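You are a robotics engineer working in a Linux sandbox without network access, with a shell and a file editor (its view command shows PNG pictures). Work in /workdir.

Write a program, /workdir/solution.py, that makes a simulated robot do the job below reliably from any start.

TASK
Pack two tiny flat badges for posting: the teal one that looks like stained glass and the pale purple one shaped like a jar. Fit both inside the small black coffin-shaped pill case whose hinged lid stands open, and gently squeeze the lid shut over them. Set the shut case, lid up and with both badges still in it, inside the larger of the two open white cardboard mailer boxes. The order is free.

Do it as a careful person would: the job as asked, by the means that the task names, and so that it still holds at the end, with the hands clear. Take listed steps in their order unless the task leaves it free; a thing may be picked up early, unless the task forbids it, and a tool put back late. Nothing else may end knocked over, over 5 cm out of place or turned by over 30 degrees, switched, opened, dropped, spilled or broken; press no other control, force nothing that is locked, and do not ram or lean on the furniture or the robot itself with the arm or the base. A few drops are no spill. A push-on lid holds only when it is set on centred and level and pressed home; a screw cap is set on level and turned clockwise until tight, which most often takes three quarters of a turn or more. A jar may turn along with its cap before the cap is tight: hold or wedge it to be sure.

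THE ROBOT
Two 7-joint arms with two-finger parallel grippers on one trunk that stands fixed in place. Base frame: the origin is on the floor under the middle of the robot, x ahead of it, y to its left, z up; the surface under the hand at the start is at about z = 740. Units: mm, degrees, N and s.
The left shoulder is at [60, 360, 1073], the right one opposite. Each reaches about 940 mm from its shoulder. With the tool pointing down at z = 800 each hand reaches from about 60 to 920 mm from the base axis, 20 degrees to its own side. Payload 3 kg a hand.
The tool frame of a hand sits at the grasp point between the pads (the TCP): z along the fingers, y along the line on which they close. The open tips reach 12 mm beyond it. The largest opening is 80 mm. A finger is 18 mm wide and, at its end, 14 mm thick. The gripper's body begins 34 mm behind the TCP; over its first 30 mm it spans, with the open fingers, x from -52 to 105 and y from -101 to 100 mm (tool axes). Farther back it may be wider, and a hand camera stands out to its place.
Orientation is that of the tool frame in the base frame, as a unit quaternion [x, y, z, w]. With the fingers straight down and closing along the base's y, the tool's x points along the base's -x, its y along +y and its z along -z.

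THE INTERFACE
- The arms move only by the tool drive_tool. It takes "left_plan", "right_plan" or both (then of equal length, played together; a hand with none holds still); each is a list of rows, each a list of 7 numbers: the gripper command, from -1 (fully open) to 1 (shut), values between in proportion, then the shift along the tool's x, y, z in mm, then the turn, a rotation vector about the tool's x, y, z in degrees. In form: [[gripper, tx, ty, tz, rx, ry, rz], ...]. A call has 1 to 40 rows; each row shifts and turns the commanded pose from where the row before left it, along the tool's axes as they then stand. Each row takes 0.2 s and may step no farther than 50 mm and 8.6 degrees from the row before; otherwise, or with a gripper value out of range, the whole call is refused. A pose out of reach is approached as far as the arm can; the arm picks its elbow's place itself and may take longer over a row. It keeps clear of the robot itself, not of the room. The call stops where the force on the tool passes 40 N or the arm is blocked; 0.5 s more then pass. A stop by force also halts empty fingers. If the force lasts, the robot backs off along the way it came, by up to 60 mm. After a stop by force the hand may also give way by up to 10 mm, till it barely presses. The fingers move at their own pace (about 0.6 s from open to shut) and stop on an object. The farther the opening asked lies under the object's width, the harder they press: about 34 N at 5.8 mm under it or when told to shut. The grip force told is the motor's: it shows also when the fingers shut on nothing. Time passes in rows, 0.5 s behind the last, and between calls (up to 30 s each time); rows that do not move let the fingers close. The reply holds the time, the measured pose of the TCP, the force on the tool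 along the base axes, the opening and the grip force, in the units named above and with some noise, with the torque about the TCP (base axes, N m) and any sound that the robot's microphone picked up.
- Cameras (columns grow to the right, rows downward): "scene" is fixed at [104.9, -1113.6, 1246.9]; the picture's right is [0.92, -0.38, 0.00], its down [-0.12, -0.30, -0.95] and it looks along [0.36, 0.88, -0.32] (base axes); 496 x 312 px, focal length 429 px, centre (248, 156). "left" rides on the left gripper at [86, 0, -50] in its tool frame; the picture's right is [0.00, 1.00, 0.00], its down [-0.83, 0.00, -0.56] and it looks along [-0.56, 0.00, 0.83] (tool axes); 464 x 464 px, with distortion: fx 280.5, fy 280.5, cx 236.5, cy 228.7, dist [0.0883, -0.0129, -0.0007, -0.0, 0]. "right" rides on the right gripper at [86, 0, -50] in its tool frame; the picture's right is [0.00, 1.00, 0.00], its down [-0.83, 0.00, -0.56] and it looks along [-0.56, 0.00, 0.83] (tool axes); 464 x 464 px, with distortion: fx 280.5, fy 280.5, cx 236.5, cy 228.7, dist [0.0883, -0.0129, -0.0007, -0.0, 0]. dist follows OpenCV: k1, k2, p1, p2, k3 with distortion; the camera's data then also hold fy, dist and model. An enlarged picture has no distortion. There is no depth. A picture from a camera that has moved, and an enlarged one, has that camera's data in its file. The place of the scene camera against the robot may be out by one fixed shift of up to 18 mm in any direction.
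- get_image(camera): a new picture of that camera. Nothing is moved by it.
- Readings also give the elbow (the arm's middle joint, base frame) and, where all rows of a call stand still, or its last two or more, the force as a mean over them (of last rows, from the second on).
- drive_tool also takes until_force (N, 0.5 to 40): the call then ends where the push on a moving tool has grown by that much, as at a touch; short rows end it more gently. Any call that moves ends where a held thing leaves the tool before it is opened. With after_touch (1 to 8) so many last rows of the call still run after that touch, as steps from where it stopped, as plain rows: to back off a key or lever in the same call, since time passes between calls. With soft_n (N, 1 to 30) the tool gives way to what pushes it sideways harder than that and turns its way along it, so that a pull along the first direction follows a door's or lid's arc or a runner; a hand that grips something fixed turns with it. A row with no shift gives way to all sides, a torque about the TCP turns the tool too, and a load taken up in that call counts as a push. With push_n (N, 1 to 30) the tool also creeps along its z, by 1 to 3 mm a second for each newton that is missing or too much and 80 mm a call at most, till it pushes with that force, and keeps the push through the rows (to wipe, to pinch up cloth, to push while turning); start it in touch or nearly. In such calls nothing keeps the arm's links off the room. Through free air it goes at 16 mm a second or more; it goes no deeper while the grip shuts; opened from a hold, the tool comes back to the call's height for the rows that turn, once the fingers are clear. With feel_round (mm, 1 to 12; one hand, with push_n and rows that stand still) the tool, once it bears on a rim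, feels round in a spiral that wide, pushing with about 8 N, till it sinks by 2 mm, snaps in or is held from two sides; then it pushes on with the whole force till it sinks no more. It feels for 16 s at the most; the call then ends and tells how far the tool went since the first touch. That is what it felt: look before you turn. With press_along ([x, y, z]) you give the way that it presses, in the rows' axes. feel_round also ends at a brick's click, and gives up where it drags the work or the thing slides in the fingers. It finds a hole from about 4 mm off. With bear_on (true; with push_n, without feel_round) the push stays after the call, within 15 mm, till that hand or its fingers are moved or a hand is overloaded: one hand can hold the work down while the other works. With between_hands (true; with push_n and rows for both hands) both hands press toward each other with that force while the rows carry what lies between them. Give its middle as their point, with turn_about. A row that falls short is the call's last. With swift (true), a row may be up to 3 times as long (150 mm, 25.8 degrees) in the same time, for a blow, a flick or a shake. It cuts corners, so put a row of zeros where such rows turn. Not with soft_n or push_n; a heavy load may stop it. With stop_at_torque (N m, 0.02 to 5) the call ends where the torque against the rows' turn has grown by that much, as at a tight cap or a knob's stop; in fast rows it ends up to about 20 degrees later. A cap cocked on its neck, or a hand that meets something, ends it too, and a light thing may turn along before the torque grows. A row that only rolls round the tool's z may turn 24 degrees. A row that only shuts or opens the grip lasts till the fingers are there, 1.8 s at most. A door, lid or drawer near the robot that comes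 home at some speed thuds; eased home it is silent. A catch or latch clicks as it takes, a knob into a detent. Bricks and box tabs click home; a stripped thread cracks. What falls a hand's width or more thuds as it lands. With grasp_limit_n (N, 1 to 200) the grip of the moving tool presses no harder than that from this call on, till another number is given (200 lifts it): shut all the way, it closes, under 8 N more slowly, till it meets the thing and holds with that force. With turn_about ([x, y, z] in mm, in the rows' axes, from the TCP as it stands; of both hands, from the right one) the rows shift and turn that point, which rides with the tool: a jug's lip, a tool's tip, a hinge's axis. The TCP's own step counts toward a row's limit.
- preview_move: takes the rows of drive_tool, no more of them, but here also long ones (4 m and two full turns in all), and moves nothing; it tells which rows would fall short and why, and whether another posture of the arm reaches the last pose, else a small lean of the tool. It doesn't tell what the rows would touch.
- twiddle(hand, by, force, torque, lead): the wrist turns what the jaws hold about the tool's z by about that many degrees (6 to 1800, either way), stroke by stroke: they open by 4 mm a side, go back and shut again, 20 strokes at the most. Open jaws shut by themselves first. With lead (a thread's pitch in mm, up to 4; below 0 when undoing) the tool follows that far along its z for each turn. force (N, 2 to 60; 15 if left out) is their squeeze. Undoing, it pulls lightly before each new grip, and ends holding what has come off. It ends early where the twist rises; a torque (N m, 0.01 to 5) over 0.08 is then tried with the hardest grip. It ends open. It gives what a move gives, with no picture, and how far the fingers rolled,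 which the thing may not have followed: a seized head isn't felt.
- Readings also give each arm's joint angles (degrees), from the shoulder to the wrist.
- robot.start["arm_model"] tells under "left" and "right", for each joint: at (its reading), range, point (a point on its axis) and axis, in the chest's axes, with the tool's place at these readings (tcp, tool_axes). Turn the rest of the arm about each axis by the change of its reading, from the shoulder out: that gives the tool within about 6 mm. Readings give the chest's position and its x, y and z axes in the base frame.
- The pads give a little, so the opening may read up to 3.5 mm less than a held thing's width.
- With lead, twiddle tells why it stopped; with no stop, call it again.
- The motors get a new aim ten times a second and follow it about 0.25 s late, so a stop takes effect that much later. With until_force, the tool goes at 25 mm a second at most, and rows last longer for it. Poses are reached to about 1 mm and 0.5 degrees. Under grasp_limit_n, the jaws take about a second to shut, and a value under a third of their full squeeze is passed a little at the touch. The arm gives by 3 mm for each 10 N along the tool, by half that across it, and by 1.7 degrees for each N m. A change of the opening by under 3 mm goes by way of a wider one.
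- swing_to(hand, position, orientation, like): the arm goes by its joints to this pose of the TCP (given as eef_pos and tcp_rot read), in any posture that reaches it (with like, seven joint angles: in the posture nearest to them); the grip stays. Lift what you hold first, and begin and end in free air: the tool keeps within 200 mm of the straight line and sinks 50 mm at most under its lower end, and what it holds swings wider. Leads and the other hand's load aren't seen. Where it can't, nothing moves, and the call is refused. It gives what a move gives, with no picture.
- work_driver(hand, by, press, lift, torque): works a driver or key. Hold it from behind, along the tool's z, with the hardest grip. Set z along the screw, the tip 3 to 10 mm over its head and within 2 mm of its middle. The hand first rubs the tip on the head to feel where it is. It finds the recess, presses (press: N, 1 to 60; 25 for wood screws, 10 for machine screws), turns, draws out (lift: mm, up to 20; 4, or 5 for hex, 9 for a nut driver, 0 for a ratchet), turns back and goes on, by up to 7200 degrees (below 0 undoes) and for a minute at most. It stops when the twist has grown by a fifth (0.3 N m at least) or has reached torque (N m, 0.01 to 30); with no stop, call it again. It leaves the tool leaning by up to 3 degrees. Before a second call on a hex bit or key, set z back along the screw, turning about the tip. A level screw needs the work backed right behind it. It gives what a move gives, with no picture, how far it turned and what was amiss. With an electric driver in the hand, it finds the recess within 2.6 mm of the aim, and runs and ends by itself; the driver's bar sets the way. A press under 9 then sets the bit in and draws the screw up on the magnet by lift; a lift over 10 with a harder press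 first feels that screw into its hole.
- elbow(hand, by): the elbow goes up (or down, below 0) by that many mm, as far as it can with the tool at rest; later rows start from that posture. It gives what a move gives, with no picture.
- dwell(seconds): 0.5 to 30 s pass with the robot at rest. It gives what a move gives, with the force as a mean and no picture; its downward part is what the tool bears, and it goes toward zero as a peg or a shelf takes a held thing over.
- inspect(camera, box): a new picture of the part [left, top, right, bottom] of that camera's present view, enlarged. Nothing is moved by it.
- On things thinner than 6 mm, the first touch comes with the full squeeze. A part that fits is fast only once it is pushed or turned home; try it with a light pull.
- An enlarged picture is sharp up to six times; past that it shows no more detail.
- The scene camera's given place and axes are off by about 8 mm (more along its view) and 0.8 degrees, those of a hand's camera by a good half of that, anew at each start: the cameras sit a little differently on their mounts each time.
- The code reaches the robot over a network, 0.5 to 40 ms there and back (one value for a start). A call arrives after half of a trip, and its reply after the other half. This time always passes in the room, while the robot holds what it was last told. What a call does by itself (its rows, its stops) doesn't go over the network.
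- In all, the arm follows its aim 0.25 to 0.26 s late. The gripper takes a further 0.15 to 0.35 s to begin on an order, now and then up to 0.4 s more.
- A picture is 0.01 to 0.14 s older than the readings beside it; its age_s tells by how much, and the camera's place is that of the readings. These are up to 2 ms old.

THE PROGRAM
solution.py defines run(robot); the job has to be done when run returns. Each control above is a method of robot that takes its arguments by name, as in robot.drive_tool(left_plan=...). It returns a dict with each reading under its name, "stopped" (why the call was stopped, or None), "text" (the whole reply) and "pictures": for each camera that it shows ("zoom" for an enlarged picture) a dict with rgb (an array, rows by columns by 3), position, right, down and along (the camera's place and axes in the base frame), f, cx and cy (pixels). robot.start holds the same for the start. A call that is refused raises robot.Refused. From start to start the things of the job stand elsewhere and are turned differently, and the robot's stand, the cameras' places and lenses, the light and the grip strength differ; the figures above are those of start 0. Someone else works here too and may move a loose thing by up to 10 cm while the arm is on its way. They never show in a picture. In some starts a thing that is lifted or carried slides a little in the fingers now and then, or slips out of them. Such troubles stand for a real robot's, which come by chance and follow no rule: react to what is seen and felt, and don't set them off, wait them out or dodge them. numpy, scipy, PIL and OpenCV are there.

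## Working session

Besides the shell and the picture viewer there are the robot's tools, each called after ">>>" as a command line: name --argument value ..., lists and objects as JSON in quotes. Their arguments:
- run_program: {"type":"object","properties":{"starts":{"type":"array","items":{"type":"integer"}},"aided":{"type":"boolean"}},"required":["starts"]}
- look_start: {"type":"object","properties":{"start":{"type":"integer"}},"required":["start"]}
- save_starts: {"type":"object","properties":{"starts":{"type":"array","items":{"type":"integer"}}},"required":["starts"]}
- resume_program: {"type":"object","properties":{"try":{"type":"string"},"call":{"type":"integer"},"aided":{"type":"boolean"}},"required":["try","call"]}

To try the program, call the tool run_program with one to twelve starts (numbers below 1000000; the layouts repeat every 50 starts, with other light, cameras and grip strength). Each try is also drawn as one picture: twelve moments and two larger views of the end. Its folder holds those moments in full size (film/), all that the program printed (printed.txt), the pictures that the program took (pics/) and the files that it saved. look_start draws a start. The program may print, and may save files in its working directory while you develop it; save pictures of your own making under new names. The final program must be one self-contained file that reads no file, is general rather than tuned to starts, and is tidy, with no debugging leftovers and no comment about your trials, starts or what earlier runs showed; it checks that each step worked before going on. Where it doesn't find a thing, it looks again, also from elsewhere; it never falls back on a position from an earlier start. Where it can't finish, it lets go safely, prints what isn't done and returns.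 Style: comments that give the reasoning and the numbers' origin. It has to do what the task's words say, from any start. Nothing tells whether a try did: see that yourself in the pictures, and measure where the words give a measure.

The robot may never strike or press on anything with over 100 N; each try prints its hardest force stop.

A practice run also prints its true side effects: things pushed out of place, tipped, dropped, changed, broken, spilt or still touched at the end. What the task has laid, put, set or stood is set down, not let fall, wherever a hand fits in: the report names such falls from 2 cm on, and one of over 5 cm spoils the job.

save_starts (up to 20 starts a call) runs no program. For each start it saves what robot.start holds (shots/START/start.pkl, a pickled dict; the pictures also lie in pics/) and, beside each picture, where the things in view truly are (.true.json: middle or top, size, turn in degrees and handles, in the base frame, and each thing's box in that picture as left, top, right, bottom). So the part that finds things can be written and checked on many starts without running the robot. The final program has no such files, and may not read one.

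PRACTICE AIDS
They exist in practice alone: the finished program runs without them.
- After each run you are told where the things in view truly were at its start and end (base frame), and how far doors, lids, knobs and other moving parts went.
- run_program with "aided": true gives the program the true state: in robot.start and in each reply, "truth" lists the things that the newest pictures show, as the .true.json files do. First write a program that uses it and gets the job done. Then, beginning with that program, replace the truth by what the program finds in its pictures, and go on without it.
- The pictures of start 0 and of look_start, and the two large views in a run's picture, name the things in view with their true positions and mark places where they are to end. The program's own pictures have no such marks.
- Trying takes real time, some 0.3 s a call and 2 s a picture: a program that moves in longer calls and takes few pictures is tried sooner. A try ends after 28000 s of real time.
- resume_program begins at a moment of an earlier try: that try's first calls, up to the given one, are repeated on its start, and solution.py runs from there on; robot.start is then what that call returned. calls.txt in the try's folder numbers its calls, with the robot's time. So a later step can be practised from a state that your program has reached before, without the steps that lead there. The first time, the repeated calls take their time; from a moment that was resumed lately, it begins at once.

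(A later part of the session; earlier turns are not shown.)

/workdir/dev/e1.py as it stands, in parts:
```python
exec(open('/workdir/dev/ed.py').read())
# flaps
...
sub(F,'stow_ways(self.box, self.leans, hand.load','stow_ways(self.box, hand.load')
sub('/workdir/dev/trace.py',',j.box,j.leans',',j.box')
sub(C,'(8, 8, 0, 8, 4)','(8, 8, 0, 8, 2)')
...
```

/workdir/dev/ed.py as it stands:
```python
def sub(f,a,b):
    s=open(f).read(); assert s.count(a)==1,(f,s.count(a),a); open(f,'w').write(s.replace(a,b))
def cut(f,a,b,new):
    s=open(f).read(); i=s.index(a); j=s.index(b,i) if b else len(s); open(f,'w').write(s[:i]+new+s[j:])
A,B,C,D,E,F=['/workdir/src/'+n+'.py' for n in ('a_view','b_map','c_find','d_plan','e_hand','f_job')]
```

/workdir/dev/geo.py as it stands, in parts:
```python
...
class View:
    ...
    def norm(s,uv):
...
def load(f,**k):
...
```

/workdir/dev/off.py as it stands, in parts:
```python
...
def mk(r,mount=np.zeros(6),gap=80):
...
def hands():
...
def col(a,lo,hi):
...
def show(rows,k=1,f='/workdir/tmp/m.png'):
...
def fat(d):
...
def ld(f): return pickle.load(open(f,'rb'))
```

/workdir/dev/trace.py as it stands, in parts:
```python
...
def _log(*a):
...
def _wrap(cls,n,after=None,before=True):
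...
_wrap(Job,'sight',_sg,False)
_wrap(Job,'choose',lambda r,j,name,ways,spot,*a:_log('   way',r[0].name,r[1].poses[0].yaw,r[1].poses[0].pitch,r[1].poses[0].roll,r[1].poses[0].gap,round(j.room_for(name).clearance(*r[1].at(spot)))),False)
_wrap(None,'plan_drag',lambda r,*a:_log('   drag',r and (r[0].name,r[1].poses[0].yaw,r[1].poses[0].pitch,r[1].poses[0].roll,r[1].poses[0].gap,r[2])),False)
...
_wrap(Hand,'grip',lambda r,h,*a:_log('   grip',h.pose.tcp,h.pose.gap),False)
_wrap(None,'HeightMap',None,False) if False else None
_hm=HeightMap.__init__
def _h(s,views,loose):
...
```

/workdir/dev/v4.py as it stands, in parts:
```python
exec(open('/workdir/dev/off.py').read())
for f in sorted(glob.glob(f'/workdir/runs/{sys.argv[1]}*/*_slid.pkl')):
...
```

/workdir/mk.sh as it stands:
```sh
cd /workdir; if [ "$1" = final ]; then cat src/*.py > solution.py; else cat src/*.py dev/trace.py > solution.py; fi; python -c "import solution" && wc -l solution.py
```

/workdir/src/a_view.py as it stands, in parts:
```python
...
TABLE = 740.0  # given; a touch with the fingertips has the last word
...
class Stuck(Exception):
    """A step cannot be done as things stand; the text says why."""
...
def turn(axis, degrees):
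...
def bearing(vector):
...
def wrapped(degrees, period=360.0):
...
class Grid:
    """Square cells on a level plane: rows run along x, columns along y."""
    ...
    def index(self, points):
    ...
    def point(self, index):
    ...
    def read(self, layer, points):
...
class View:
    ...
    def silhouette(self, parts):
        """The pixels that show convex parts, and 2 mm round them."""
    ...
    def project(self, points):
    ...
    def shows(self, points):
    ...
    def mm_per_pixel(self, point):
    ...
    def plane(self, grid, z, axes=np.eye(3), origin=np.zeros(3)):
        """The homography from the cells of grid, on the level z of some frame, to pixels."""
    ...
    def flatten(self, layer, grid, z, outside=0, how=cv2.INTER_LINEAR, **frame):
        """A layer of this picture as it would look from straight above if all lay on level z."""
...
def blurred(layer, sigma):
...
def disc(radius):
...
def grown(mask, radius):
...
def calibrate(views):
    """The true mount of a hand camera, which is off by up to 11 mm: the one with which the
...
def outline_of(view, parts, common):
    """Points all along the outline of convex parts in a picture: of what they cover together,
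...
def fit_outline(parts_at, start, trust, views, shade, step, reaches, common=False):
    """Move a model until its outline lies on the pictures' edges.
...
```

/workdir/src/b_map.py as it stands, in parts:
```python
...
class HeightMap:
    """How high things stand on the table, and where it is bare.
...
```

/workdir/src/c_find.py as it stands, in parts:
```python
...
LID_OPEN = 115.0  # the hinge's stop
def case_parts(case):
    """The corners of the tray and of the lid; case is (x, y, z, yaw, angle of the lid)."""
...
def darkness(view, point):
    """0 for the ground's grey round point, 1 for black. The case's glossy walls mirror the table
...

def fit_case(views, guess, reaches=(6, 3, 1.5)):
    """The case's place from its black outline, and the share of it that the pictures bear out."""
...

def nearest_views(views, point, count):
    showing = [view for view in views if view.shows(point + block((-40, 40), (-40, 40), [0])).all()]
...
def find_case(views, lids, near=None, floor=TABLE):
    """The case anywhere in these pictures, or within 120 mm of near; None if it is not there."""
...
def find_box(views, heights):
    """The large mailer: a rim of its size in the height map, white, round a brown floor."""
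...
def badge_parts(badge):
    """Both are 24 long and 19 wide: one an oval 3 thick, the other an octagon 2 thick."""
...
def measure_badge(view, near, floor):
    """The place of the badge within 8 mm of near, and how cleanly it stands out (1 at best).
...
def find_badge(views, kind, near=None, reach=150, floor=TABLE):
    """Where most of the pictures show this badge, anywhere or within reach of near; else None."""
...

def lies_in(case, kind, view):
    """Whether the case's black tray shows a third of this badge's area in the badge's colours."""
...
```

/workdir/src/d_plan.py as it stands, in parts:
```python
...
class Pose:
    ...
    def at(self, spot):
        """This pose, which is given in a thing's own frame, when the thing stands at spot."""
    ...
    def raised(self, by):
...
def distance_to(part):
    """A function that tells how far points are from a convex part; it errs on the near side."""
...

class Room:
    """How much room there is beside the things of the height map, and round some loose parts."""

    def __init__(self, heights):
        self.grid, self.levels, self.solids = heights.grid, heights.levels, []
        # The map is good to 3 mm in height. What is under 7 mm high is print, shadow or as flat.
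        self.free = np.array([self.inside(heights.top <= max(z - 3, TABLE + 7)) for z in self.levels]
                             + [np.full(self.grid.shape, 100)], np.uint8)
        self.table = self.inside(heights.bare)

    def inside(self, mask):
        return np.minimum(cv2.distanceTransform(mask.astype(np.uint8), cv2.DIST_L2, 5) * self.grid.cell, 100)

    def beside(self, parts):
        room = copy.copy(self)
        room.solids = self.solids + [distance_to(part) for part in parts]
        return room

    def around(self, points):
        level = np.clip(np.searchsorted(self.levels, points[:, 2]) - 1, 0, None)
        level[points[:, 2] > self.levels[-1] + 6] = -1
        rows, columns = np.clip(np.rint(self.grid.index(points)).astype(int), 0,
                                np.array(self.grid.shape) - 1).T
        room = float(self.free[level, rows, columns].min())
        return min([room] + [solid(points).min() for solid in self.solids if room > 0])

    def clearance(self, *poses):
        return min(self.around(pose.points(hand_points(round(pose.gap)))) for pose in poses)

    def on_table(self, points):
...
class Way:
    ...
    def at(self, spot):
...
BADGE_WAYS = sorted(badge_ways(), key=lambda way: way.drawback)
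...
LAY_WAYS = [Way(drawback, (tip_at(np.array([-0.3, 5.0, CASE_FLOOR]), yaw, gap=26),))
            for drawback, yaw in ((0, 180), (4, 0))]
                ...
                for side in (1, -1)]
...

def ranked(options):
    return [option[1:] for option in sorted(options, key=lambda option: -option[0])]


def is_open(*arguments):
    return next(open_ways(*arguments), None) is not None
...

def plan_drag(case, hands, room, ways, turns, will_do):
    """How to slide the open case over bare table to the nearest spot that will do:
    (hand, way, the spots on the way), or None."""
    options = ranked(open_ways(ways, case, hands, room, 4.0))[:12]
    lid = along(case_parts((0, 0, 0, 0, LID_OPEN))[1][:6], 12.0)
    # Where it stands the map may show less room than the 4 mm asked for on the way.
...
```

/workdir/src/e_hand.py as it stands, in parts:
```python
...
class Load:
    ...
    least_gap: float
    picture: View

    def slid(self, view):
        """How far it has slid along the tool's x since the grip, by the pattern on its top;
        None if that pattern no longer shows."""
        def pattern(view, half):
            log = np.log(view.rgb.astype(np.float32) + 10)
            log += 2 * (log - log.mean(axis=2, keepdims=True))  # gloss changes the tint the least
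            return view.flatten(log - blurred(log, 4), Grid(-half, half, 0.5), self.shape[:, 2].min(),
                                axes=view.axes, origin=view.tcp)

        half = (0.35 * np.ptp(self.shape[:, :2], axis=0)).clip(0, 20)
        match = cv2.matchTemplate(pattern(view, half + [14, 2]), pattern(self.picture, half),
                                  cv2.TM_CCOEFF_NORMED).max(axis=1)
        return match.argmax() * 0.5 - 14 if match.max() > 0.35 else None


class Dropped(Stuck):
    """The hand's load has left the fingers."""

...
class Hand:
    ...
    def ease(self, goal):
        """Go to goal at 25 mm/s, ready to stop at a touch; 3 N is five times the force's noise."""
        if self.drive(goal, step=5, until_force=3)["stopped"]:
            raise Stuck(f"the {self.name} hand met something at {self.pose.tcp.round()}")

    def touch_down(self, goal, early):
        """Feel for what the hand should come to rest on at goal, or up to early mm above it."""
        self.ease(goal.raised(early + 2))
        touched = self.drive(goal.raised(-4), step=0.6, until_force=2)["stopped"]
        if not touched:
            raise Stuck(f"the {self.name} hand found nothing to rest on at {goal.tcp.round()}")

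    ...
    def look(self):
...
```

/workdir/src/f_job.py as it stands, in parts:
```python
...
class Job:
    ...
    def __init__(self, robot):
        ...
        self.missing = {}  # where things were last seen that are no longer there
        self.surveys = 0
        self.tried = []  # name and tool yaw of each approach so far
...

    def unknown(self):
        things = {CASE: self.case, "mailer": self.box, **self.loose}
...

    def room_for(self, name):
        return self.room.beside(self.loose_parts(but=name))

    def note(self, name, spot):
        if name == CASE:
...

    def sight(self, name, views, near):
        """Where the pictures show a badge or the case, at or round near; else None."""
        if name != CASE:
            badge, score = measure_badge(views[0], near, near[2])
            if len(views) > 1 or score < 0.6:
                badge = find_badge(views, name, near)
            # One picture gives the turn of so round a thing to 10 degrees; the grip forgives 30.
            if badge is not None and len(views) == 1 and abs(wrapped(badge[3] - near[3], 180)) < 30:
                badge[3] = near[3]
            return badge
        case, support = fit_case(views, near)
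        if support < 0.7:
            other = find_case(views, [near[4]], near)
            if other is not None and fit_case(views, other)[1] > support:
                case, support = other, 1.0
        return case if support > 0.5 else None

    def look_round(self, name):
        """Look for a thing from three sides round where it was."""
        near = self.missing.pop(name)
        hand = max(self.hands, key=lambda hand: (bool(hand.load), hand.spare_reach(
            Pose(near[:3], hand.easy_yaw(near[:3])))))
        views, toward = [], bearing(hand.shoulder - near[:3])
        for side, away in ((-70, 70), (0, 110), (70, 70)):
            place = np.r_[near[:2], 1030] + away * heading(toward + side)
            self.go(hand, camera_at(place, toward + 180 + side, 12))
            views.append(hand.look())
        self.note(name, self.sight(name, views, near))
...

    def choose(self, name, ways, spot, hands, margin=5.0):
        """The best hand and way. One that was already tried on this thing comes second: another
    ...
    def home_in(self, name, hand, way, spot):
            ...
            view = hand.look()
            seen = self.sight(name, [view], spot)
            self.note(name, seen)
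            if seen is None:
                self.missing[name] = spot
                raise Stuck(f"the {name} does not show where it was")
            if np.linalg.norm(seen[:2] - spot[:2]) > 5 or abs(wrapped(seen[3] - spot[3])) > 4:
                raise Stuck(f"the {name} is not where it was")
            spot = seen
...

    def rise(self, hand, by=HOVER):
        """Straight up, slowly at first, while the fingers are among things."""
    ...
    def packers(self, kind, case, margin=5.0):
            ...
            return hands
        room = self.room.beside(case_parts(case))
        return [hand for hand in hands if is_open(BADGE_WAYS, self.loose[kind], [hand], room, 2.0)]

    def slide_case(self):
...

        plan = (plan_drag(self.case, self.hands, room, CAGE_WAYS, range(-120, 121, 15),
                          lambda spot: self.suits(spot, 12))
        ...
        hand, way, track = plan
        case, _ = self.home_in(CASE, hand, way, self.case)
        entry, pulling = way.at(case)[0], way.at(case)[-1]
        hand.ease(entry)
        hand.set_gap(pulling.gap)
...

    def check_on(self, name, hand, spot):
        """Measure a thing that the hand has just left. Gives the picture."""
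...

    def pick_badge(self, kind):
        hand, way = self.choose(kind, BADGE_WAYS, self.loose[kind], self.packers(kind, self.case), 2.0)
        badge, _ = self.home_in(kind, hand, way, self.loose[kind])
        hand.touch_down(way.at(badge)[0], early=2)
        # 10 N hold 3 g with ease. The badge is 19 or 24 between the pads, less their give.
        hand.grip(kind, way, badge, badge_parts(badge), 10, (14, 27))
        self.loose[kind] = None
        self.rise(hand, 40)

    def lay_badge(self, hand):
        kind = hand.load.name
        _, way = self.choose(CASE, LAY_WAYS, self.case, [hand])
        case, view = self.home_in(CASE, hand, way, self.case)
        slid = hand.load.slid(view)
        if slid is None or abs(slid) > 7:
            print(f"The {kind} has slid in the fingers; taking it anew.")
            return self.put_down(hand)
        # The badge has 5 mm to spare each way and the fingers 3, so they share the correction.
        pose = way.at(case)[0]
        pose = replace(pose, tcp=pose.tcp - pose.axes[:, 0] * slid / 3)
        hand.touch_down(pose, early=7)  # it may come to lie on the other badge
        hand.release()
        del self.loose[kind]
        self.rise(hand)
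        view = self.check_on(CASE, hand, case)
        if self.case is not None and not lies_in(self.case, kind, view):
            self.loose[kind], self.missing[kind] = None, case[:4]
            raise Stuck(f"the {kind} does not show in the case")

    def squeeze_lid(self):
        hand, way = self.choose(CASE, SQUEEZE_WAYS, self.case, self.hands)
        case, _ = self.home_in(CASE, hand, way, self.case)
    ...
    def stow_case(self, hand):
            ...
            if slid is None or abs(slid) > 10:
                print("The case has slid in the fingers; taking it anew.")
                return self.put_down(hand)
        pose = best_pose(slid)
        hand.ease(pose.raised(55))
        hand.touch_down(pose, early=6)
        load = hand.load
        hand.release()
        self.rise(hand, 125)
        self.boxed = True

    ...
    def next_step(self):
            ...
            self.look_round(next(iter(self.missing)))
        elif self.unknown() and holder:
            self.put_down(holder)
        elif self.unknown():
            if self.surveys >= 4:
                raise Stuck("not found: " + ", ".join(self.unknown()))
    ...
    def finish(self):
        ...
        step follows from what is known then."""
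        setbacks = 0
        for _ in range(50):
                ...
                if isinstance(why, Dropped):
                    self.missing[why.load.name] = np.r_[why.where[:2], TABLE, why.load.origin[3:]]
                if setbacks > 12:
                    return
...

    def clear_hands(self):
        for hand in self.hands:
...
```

```bash
cd /workdir && cat > dev/w1.py <<'E'
exec(open('/workdir/dev/off.py').read())
import json
def pics(run):
    out=[]
    for f in sorted(glob.glob(f'/workdir/runs/{run}/pics/*.png')):
        if 'scene' in f or '/000_' in f: continue
        p=json.load(open(f[:-4]+'.json')); p['rgb']=cv2.imread(f)[...,::-1].copy(); p['position']=np.array(p['position'])
        out.append((os.path.basename(f),{'pictures':{'c':p}}))
    return out
if __name__=='__main__':
    P=pics('013_start13'); first=P[:21]; last=P[-21:]
    print(first[0][0],last[0][0])
    B=[mk(r) for _,r in first]; ml,mr=calibrate(B[:10]),calibrate(B[10:])
    Aft=[mk(r,ml if 'left' in n else mr) for n,r in last]
    print([round(float(np.linalg.norm(a.place-b.place)),1) for a,b in zip(Aft,B)])
    hm=HeightMap(Aft,[])
    pickle.dump(([v.__dict__ for v in B],[v.__dict__ for v in Aft],hm.top),open('/workdir/tmp/diff.pkl','wb'))
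E
python dev/w1.py; cat > dev/w2.py <<'E'
exec(open('/workdir/dev/off.py').read())
B,Aft,top=ld('/workdir/tmp/diff.pkl'); B=[fat(v) for v in B]; Aft=[fat(v) for v in Aft]
gone=case_parts((745,105,740,340.7,115))+badge_parts((553.7,-364.8,740,33))+badge_parts((485.4,-126.3,740,57))
now=case_parts((664,120.6,740,2.5,115))
def change(before,after,gone):
    emptied=cv2.inpaint(before.rgb,before.silhouette(gone).astype(np.uint8),3,cv2.INPAINT_TELEA)
    onto=after.plane(HeightMap.grid,TABLE+15)@np.linalg.inv(before.plane(HeightMap.grid,TABLE+15))
    old,new=np.log(blurred(cv2.warpPerspective(emptied,onto,after.size,borderMode=cv2.BORDER_REPLICATE),1)+15),np.log(blurred(after.rgb,1)+15)
    old+=blurred(np.clip(new-old,-.3,.3),25)
    return np.linalg.norm(np.maximum(np.maximum(new-cv2.dilate(old,disc(1)),cv2.erode(old,disc(1))-new),0),axis=2)
t0=time.time()
grid=HeightMap.grid; pts=np.dstack([grid.point(np.indices(grid.shape).transpose(1,2,0)),top+2])
tot=0;cnt=0
for b,a in zip(B,Aft):
    c=change(b,a,gone); px=a.project(pts).astype(np.float32)
    ok=cv2.remap((a.clear&~grown(a.silhouette(now),4)).astype(np.uint8),px,None,cv2.INTER_NEAREST)
    tot=tot+ok*cv2.remap(np.minimum(c,.3)/.3,px,None,cv2.INTER_LINEAR); cnt=cnt+ok.astype(float)
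m=(tot/np.maximum(cnt,2)).astype(np.float32)
r=np.linalg.norm(np.indices((27,27))-13,axis=0)*2; ins,ring=r<9,(r>17)&(r<25)
sc=cv2.filter2D(m,-1,ins/ins.sum()-ring/ring.sum())
pk=np.argwhere(sc==ndimage.maximum_filter(sc,15)); pk=sorted(pk,key=lambda p:-sc[tuple(p)])[:5]
for p in pk: print(grid.point(p),top[tuple(p)],sc[tuple(p)].round(2),cnt[tuple(p)])
print(time.time()-t0)
show([[np.dstack([m*255]*3)[::-1,::-1],col(top,735,880)[::-1,::-1]]],1.3)
E
python dev/w2.py
```

```text
007_left.png 289_left.png
[6.5, 3.8, 7.5, 2.0, 3.6, 5.3, 4.6, 5.7, 3.9, 2.6, 5.4, 3.7, 3.4, 8.0, 8.3, 4.8, 2.9, 2.0, 1.7, 1.2, 2.8]
[557. -29.] 762.0 0.88 12.0
[659.  59.] 741.0 0.37 12.0
[737.  65.] 741.0 0.35 14.0
[705. 113.] 741.0 0.3 12.0
[707.  81.] 741.0 0.26 14.0
0.825068473815918
```

View /workdir/tmp/m.png

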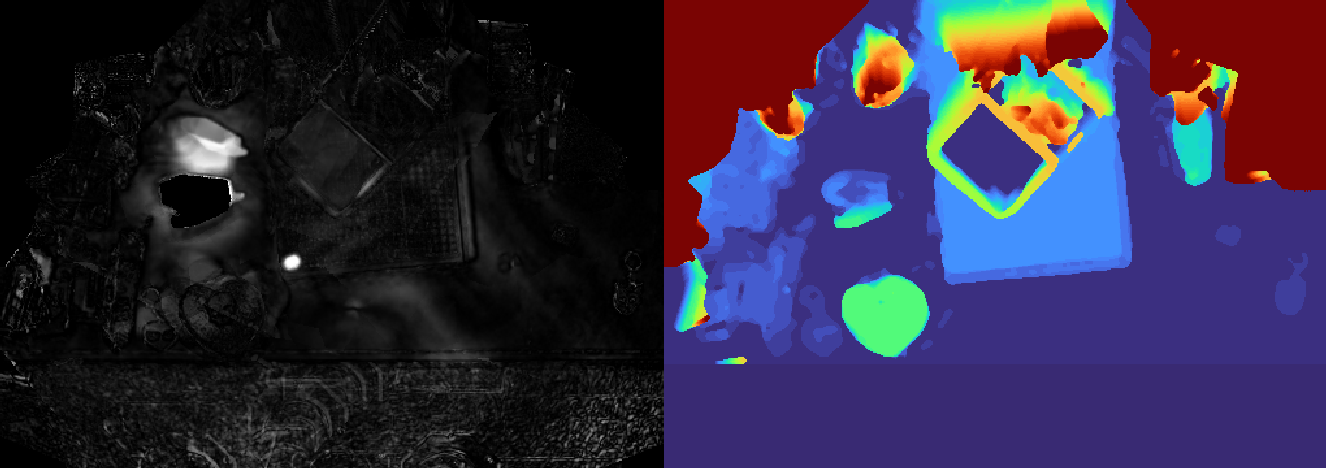

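```bash
cd /workdir && cat > dev/e2.py <<'E'
exec(open('/workdir/dev/ed.py').read())
# case: fixed lid, shorter reach, still-there check
cut(C,'def fit_case','def nearest_views','''def fit_case(views, guess, reaches=(4, 2.5, 1.5)):
    """The case's place from its black outline, and the share of it that the pictures bear out."""
    return fit_outline(case_parts, guess, (8, 8, 0, 8, 0), views,
                       lambda view: darkness(view, guess), 0.1, reaches)


def case_shows(view, case):
    """Whether the case is at this spot: its outline is darker 2 mm inside than 2 mm outside.
    That holds for over half of it even in the hand's shadow, and by chance for a third at most."""
    parts = case_parts(case)
    mix, normal = outline_of(view, parts, False)
    points = mix @ np.vstack(parts)
    pixels, out = view.project(points), normal * 2 / view.mm_per_pixel(case[:3])
    inner, outer = cv2.remap(blurred(darkness(view, case), 0.7), np.float32([pixels - out, pixels + out]),
                             None, cv2.INTER_LINEAR)
    shown = view.shows(points)
    return ((inner > 0.3) & (inner > outer + 0.1) & shown).sum() > 0.42 * shown.sum()


''')
sub(C,'def lies_in(','''def change(before, after, gone):
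    """How much each pixel differs from an earlier picture from the same spot, from 0 to 1.
    Parts that are known to be gone are painted out of the earlier one."""
    emptied = cv2.inpaint(before.rgb, before.silhouette(gone).astype(np.uint8), 3, cv2.INPAINT_TELEA)
    onto = after.plane(HeightMap.grid, TABLE) @ np.linalg.inv(before.plane(HeightMap.grid, TABLE))
    emptied = cv2.warpPerspective(emptied, onto, after.size, borderMode=cv2.BORDER_REPLICATE)
    old, new = (np.log(blurred(rgb, 1) + 15) for rgb in (emptied, after.rgb))
    old += blurred(np.clip(new - old, -0.3, 0.3), 25)  # the exposure differs
    beyond = np.maximum(new - cv2.dilate(old, disc(1)), cv2.erode(old, disc(1)) - new)
    return np.minimum(np.linalg.norm(np.maximum(beyond, 0), axis=2) / 0.3, 1)


def find_fallen(earlier, gone, views, known, heights):
    """A badge that lies on some other thing, or face down: a spot of its size that is new since
    the earlier pictures and is none of the known parts. None if there is no such spot."""
    grid, total, count = heights.grid, 0, 0
    points = np.dstack([grid.point(np.indices(grid.shape).transpose(1, 2, 0)), heights.top])
    for before, after in zip(earlier, views):
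        pixels = after.project(points).astype(np.float32)
        usable = cv2.remap(np.float32(after.clear & ~grown(after.silhouette(known), 4)), pixels, None,
                           cv2.INTER_NEAREST)
        total += usable * cv2.remap(change(before, after, gone), pixels, None, cv2.INTER_LINEAR)
        count += usable
    changed = total / np.maximum(count, 2)
    radius = np.linalg.norm(np.indices((27, 27)) - 13, axis=0) * grid.cell
    inside, ring = radius < 9, (radius > 17) & (radius < 25)
    score = cv2.filter2D(changed, -1, inside / inside.sum() - ring / ring.sum())
    if score.max() < 0.5:
        return None
    peak = points[np.unravel_index(score.argmax(), score.shape)]
    patch = points[(changed > 0.5) & (np.linalg.norm(points[..., :2] - peak[:2], axis=2) < 16)]
    floor = np.median(patch[:, 2]) - 2  # the map shows the badge's top
    return np.r_[patch[:, :2].mean(axis=0), floor if floor > TABLE + 5 else TABLE,
                 bearing(np.linalg.eigh(np.cov(patch[:, :2].T))[1][:, 1])]


def lies_in(''')
# room with a floor
cut(D,'class Room','    def clearance','''class Room:
    """How much room there is beside the things of the height map, and round some loose parts."""

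    def __init__(self, heights):
        self.grid, self.levels, self.solids, self.floor = heights.grid, heights.levels, [], TABLE
        # The map is good to 3 mm in height.
        self.free = np.array([self.inside(heights.top <= z - 3) for z in self.levels]
                             + [np.full(self.grid.shape, 100)], np.uint8)
        self.table = self.inside(heights.bare)

    def inside(self, mask):
        return np.minimum(cv2.distanceTransform(mask.astype(np.uint8), cv2.DIST_L2, 5) * self.grid.cell, 100)

    def beside(self, parts, floor=TABLE):
        """This room with those parts in it, for work on a surface at the height floor."""
        room = copy.copy(self)
        room.solids, room.floor = self.solids + [distance_to(part) for part in parts], floor
        return room

    def around(self, points):
        # What stands under 7 mm high on the floor is print, shadow or as flat.
        level = np.searchsorted(self.levels, np.maximum(points[:, 2], self.floor + 11)) - 1
        level[points[:, 2] > self.levels[-1] + 6] = -1
        rows, columns = np.clip(np.rint(self.grid.index(points)).astype(int), 0,
                                np.array(self.grid.shape) - 1).T
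        room = float(self.free[level, rows, columns].min())
        return min([room] + [solid(points).min() for solid in self.solids if room > 0])

''')
sub(D,'''def plan_drag(case, hands, room, ways, turns, will_do):
    """How to slide the open case over bare table to the nearest spot that will do:
    (hand, way, the spots on the way), or None."""
    options = ranked(open_ways(ways, case, hands, room, 4.0))[:12]
''','''def plan_drag(case, options, room, turns, will_do):
    """How to slide the open case over bare table to the nearest spot that will do, by one of
    the options (hand, way): that option and the spots on the way, or None."""
''')
sub(D,'''def ranked(options):
    return [option[1:] for option in sorted(options, key=lambda option: -option[0])]


''','')
# slid with a turn
cut(E,'    def slid(self, view)','class Dropped','''    def slid(self, view):
        """How far it has slid along the tool's x since the grip, by the pattern on its top;
        None if that pattern no longer shows. The oval badge may also roll between the pads."""
        def pattern(view, half, rolled):
            log = np.log(view.rgb.astype(np.float32) + 10)
            log += 2 * (log - log.mean(axis=2, keepdims=True))  # gloss changes the tint the least
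            return view.flatten(log - blurred(log, 4), Grid(-half, half, 0.5), self.shape[:, 2].min(),
                                axes=view.axes @ turn("z", rolled), origin=view.tcp)

        half = (0.35 * np.ptp(self.shape[:, :2], axis=0)).clip(0, 20)
        field = pattern(view, half + [14, 2], 0)
        match = np.max([cv2.matchTemplate(field, pattern(self.picture, half, rolled), cv2.TM_CCOEFF_NORMED)
                        for rolled in range(-24, 25, 6)], axis=(0, 2))
        return match.argmax() * 0.5 - 14 if match.max() > 0.35 else None


''')
sub(E,'''    picture: View

''','''    picture: View
    unsure: bool = False  # it has slid or knocked against something, and must be taken anew

''')
sub(E,'''        if self.drive(goal, step=5, until_force=3)["stopped"]:
''','''        if self.drive(goal, step=5, until_force=3)["stopped"]:
            if self.load:
                self.load.unsure = True
''')
sub(E,'''        self.ease(goal.raised(early + 2))
        touched = self.drive(goal.raised(-4), step=0.6, until_force=2)["stopped"]
        if not touched:
''','''        self.ease(goal.raised(early + 2))
        if not self.drive(goal.raised(-6), step=0.4, until_force=2)["stopped"]:
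''')
cut(F,'        self.surveys = 0','    def unknown','''        self.fallen = set()  # badges that were found only as a change in the pictures
        self.first_look = None  # the first survey's pictures, and the loose parts in them
        self.vain_surveys = 0
        self.tried = []  # the ways and the tool's yaw of each approach so far

    # ------------------------------------------------------------ looking

    def survey(self):
        """Look the whole table over. If that leaves something unfound, the next survey does so
        from other spots."""
        shift = np.array([(0, 0, 0), (-35, 40, 20), (-20, -40, -20)][self.vain_surveys])
        for hand in self.hands:
            self.cross(hand, hand.rest)
        views = self.left.survey(shift) + self.right.survey(shift * [1, -1, 1])
        self.case = find_case(views, [0 if self.shut else LID_OPEN])
        self.loose = {kind: find_badge(views, kind) for kind in self.loose}
        heights = HeightMap(views, self.loose_parts())
        self.room, self.box, self.missing = Room(heights), find_box(views, heights), {}
        for kind, badge in self.loose.items():
            if badge is None and self.first_look and not shift.any():
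                self.loose[kind] = find_fallen(*self.first_look, views, self.loose_parts(), heights)
                self.fallen.add(kind)
        self.first_look = self.first_look or (views, self.loose_parts())
        self.vain_surveys = self.vain_surveys + 1 if self.unknown() else 0

''')
cut(F,'    def room_for','    def note','''    def room_for(self, name, floor=TABLE):
        return self.room.beside(self.loose_parts(but=name), floor)

''')
cut(F,'    def sight','    def look_round','''    def sight(self, name, views, near):
        """Where the pictures show a badge or the case, at or round near; else None."""
        if name != CASE:
            badge, score = measure_badge(views[0], near, near[2])
            if len(views) > 1 or score < 0.6:
                badge = find_badge(views, name, near)
            # One picture gives the turn of so round a thing to 10 degrees; the grip forgives 30.
            if badge is not None and len(views) == 1 and abs(wrapped(badge[3] - near[3], 180)) < 30:
                badge[3] = near[3]
            return badge
        case, support = fit_case(views, near)
        if support < 0.7:
            other = find_case(views, [near[4]], near, near[2])
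            if other is not None and fit_case(views, other)[1] > support:
                return other
        return case if support > 0.5 else None

    def check_on(self, name, hand, spot):
        """Measure a thing from where the hand is now. Gives the picture."""
        view = hand.look()
        seen = self.sight(name, [view], spot)
        self.note(name, seen)
        if seen is None:
            self.missing[name] = spot
        return view

''')
cut(F,'    def choose','    def rise','''    def options(self, name, ways, spot, hands, margin):
        """Each (hand, way) that has room, the best first. One that was already tried comes later:
        another yaw gives another view, with the glare and the shadows elsewhere."""
        def merit(option):
            score, _, way = option
            return score - 3 * sum(tried is ways and abs(wrapped(way.at(spot)[0].yaw - yaw)) < 30
                                   for tried, yaw in self.tried)

        options = open_ways(ways, spot, hands, self.room_for(name, spot[2]), margin)
        return [option[1:] for option in sorted(options, key=merit, reverse=True)]

    def choose(self, name, ways, spot, hands, margin=5.0):
        for hand, way in self.options(name, ways, spot, hands, margin):
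            return hand, way
        raise Stuck(f"no hand has room at the {name}")

    def home_in(self, name, hand, ways, way):
        """Come down over a thing. It is measured from where the camera sees it best, and just
        before the fingers get there a last look makes sure of it. Gives its spot and that look."""
        spot = self.spot(name)
        self.go(hand, way.at(spot)[0].raised(HOVER))
        self.tried.append((ways, hand.aim.yaw))
        if name in self.fallen:  # it does not stand out from its ground; the grip will tell
            return spot, None
        self.check_on(name, hand, spot)
        seen = self.spot(name)
        if seen is None or np.linalg.norm(seen[:2] - spot[:2]) > 5 or abs(wrapped(seen[3] - spot[3])) > 4:
            raise Stuck(f"the {name} is not where it was")
        hand.ease(way.at(seen)[0].raised(LOW_HOVER))
        view = hand.look()
        if not (case_shows(view, seen) if name == CASE else measure_badge(view, seen, seen[2])[1] > 0.5):
            self.lose(name, seen)
            raise Stuck(f"the {name} is no longer under the hand")
        self.tried.pop()
        return seen, view

''')
sub(F,'''    def note(self, name, spot):''','''    def spot(self, name):
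        return self.case if name == CASE else self.loose[name]

    def lose(self, name, near):
        self.note(name, None)
        self.missing[name] = near
        self.fallen.discard(name)

    def note(self, name, spot):''')
sub(F,'''        seen = self.sight(name, [view], spot)
        self.note(name, seen)
        if seen is None:
            self.missing[name] = spot
        return view

    def look_round''','''        self.note(name, self.sight(name, [view], spot))
        if self.spot(name) is None:
            self.lose(name, spot)
        return view

    def look_round''')
sub(F,'''        room = self.room.beside(case_parts(case))
''','''        room = self.room.beside(case_parts(case), self.loose[kind][2])
''')
cut(F,'        plan = (plan_drag','        entry, pulling','''        for ways, turns, will_do in ((CAGE_WAYS, range(-120, 121, 15), lambda spot: self.suits(spot, 12)),
                                     (HOOK_WAYS, [0], steerable)):
            plan = plan_drag(self.case, self.options(CASE, ways, self.case, self.hands, 4.0)[:12],
                             room, turns, will_do)
            if plan:
                break
        else:
            raise Stuck("there is no free way to slide the case along")
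        hand, way, track = plan
        case, _ = self.home_in(CASE, hand, ways, way)
''')
i=open(F).read(); a=i.rindex('    def check_on'); b=i.index('    def pick_badge'); open(F,'w').write(i[:a]+i[b:])
cut(F,'    def pick_badge','    def squeeze_lid','''    def pick_badge(self, kind):
        hand, way = self.choose(kind, BADGE_WAYS, self.loose[kind], self.packers(kind, self.case), 2.0)
        badge, _ = self.home_in(kind, hand, BADGE_WAYS, way)
        self.lose(kind, badge)  # if the grip fails, it has to be looked for
        hand.touch_down(way.at(badge)[0], early=2 if badge[2] == TABLE else 6)
        # 10 N hold 3 g with ease. A badge is 16 to 24 mm between the pads, less their give.
        hand.grip(kind, way, badge, badge_parts(badge), 10, (13, 27))
        del self.missing[kind]
        self.rise(hand, 40)

    def lay_badge(self, hand):
        kind = hand.load.name
        _, way = self.choose(CASE, LAY_WAYS, self.case, [hand])
        case, view = self.home_in(CASE, hand, LAY_WAYS, way)
        slid = hand.load.slid(view)
        if slid is None or abs(slid) > 4:
            hand.load.unsure = True
            raise Stuck(f"the {kind} has slid in the fingers")
        # The badge has 5 mm to spare each way and the fingers 3, so they share the correction.
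        pose = way.at(case)[0]
        pose = replace(pose, tcp=pose.tcp - pose.axes[:, 0] * slid / 3)
        hand.touch_down(pose, early=7)  # it may come to lie on the other badge
        hand.release()
        del self.loose[kind]
        self.rise(hand)
        view = self.check_on(CASE, hand, case)
        if self.case is not None and not lies_in(self.case, kind, view):
            self.lose(kind, case[:4])
            raise Stuck(f"the {kind} does not show in the case")

''')
sub(F,'''        case, _ = self.home_in(CASE, hand, way, self.case)
        side''','''        case, _ = self.home_in(CASE, hand, SQUEEZE_WAYS, way)
        side''')
sub(F,'''        case, _ = self.home_in(CASE, hand, way, self.case)
        hand.ease(way.at(case)[0])
        hand.grip''','''        case, _ = self.home_in(CASE, hand, LIFT_WAYS, way)
        hand.ease(way.at(case)[0])
        hand.grip''')
sub(F,'''                print("The case has slid in the fingers; taking it anew.")
                return self.put_down(hand)
''','''                hand.load.unsure = True
                raise Stuck("the case has slid in the fingers")
''')
sub(F,'''        load = hand.load
        hand.release()
        self.rise(hand, 125)
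''','''        hand.release()
        self.rise(hand, 125)
''')
sub(F,'elif self.unknown() and holder:','elif holder and (self.unknown() or holder.load.unsure):')
sub(F,'if self.surveys >= 4:','if self.vain_surveys == 3:')
sub(F,'''                    self.missing[why.load.name] = np.r_[why.where[:2], TABLE, why.load.origin[3:]]
''','''                    self.lose(why.load.name, np.r_[why.where[:2], TABLE, why.load.origin[3:]])
''')
T='/workdir/dev/trace.py'
sub(T,"_wrap(None,'HeightMap',None,False) if False else None\n","_wrap(None,'find_fallen',lambda r,*a:_log('   fallen',r),False)\n")
sub(T,"j.room_for(name).clearance","j.room_for(name,spot[2]).clearance")
E
python dev/e2.py && sh mk.sh && python dev/w2.py | head -1 && python - <<'E'
exec(open('/workdir/dev/off.py').read())
B,Aft,top=ld('/workdir/tmp/diff.pkl'); B=[fat(v) for v in B]; Aft=[fat(v) for v in Aft]
gone=case_parts((745,105,740,340.7,115))+badge_parts((553.7,-364.8,740,33))+badge_parts((485.4,-126.3,740,57))
now=case_parts((664,120.6,740,2.5,115))
h=types.SimpleNamespace(grid=HeightMap.grid,top=top,levels=HeightMap.levels,bare=top<745)
b=find_fallen(B,gone,Aft,now,h); print(b)
L,R=hands(); room=Room(h).beside(now,b[2]); o=list(open_ways(BADGE_WAYS,b,[R,L],room,2)); print(len(o),max(x[0] for x in o))
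for f in sorted(glob.glob('/workdir/runs/013*/*_slid.pkl')):
    a,b,shape=ld(f); print(Load('',None,None,shape,0,fat(a)).slid(fat(b)),end=' ')
E
```

```text
1598 solution.py
[557. -29.] 762.0 0.88 12.0
[557.8  -28.44 760.   122.31]
266 28.0
-6.0 0.0 0.0 -6.5 -6.5 -3.0 0.0 -0.5 0.0 -1.0 -1.0 
```

```bash
cd /workdir && cat > dev/e3.py <<'E'
exec(open('/workdir/dev/ed.py').read())
sub(F,"        self.tried = []  # the ways and the tool's yaw of each approach so far\n",
"        self.approach, self.failed = None, []  # the step's ways and tool yaw; those that went wrong\n")
sub(F,'One that was already tried comes later:','One that went wrong before comes later:')
sub(F,'''sum(tried is ways and abs(wrapped(way.at(spot)[0].yaw - yaw)) < 30
                                   for tried, yaw in self.tried)''','''sum(tried is ways and abs(wrapped(way.at(spot)[0].yaw - yaw)) < 30
                                   for tried, yaw in filter(None, self.failed))''')
sub(F,"self.tried.append((ways, hand.aim.yaw))","self.approach = (ways, hand.aim.yaw)")
sub(F,"        self.tried.pop()\n","")
cut(F,'        setbacks = 0','    def clear_hands','''        for _ in range(60):
            self.approach = None
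            try:
                self.next_step()
            except Stuck as why:
                print(f"Setback: {why}.")
                self.failed.append(self.approach)
                if isinstance(why, Dropped):
                    self.lose(why.load.name, np.r_[why.where[:2], TABLE, why.load.origin[3:]])
            if self.boxed or len(self.failed) > 15:
                return

''')
E
python dev/e3.py && sh mk.sh
```

```text
1595 solution.py
```

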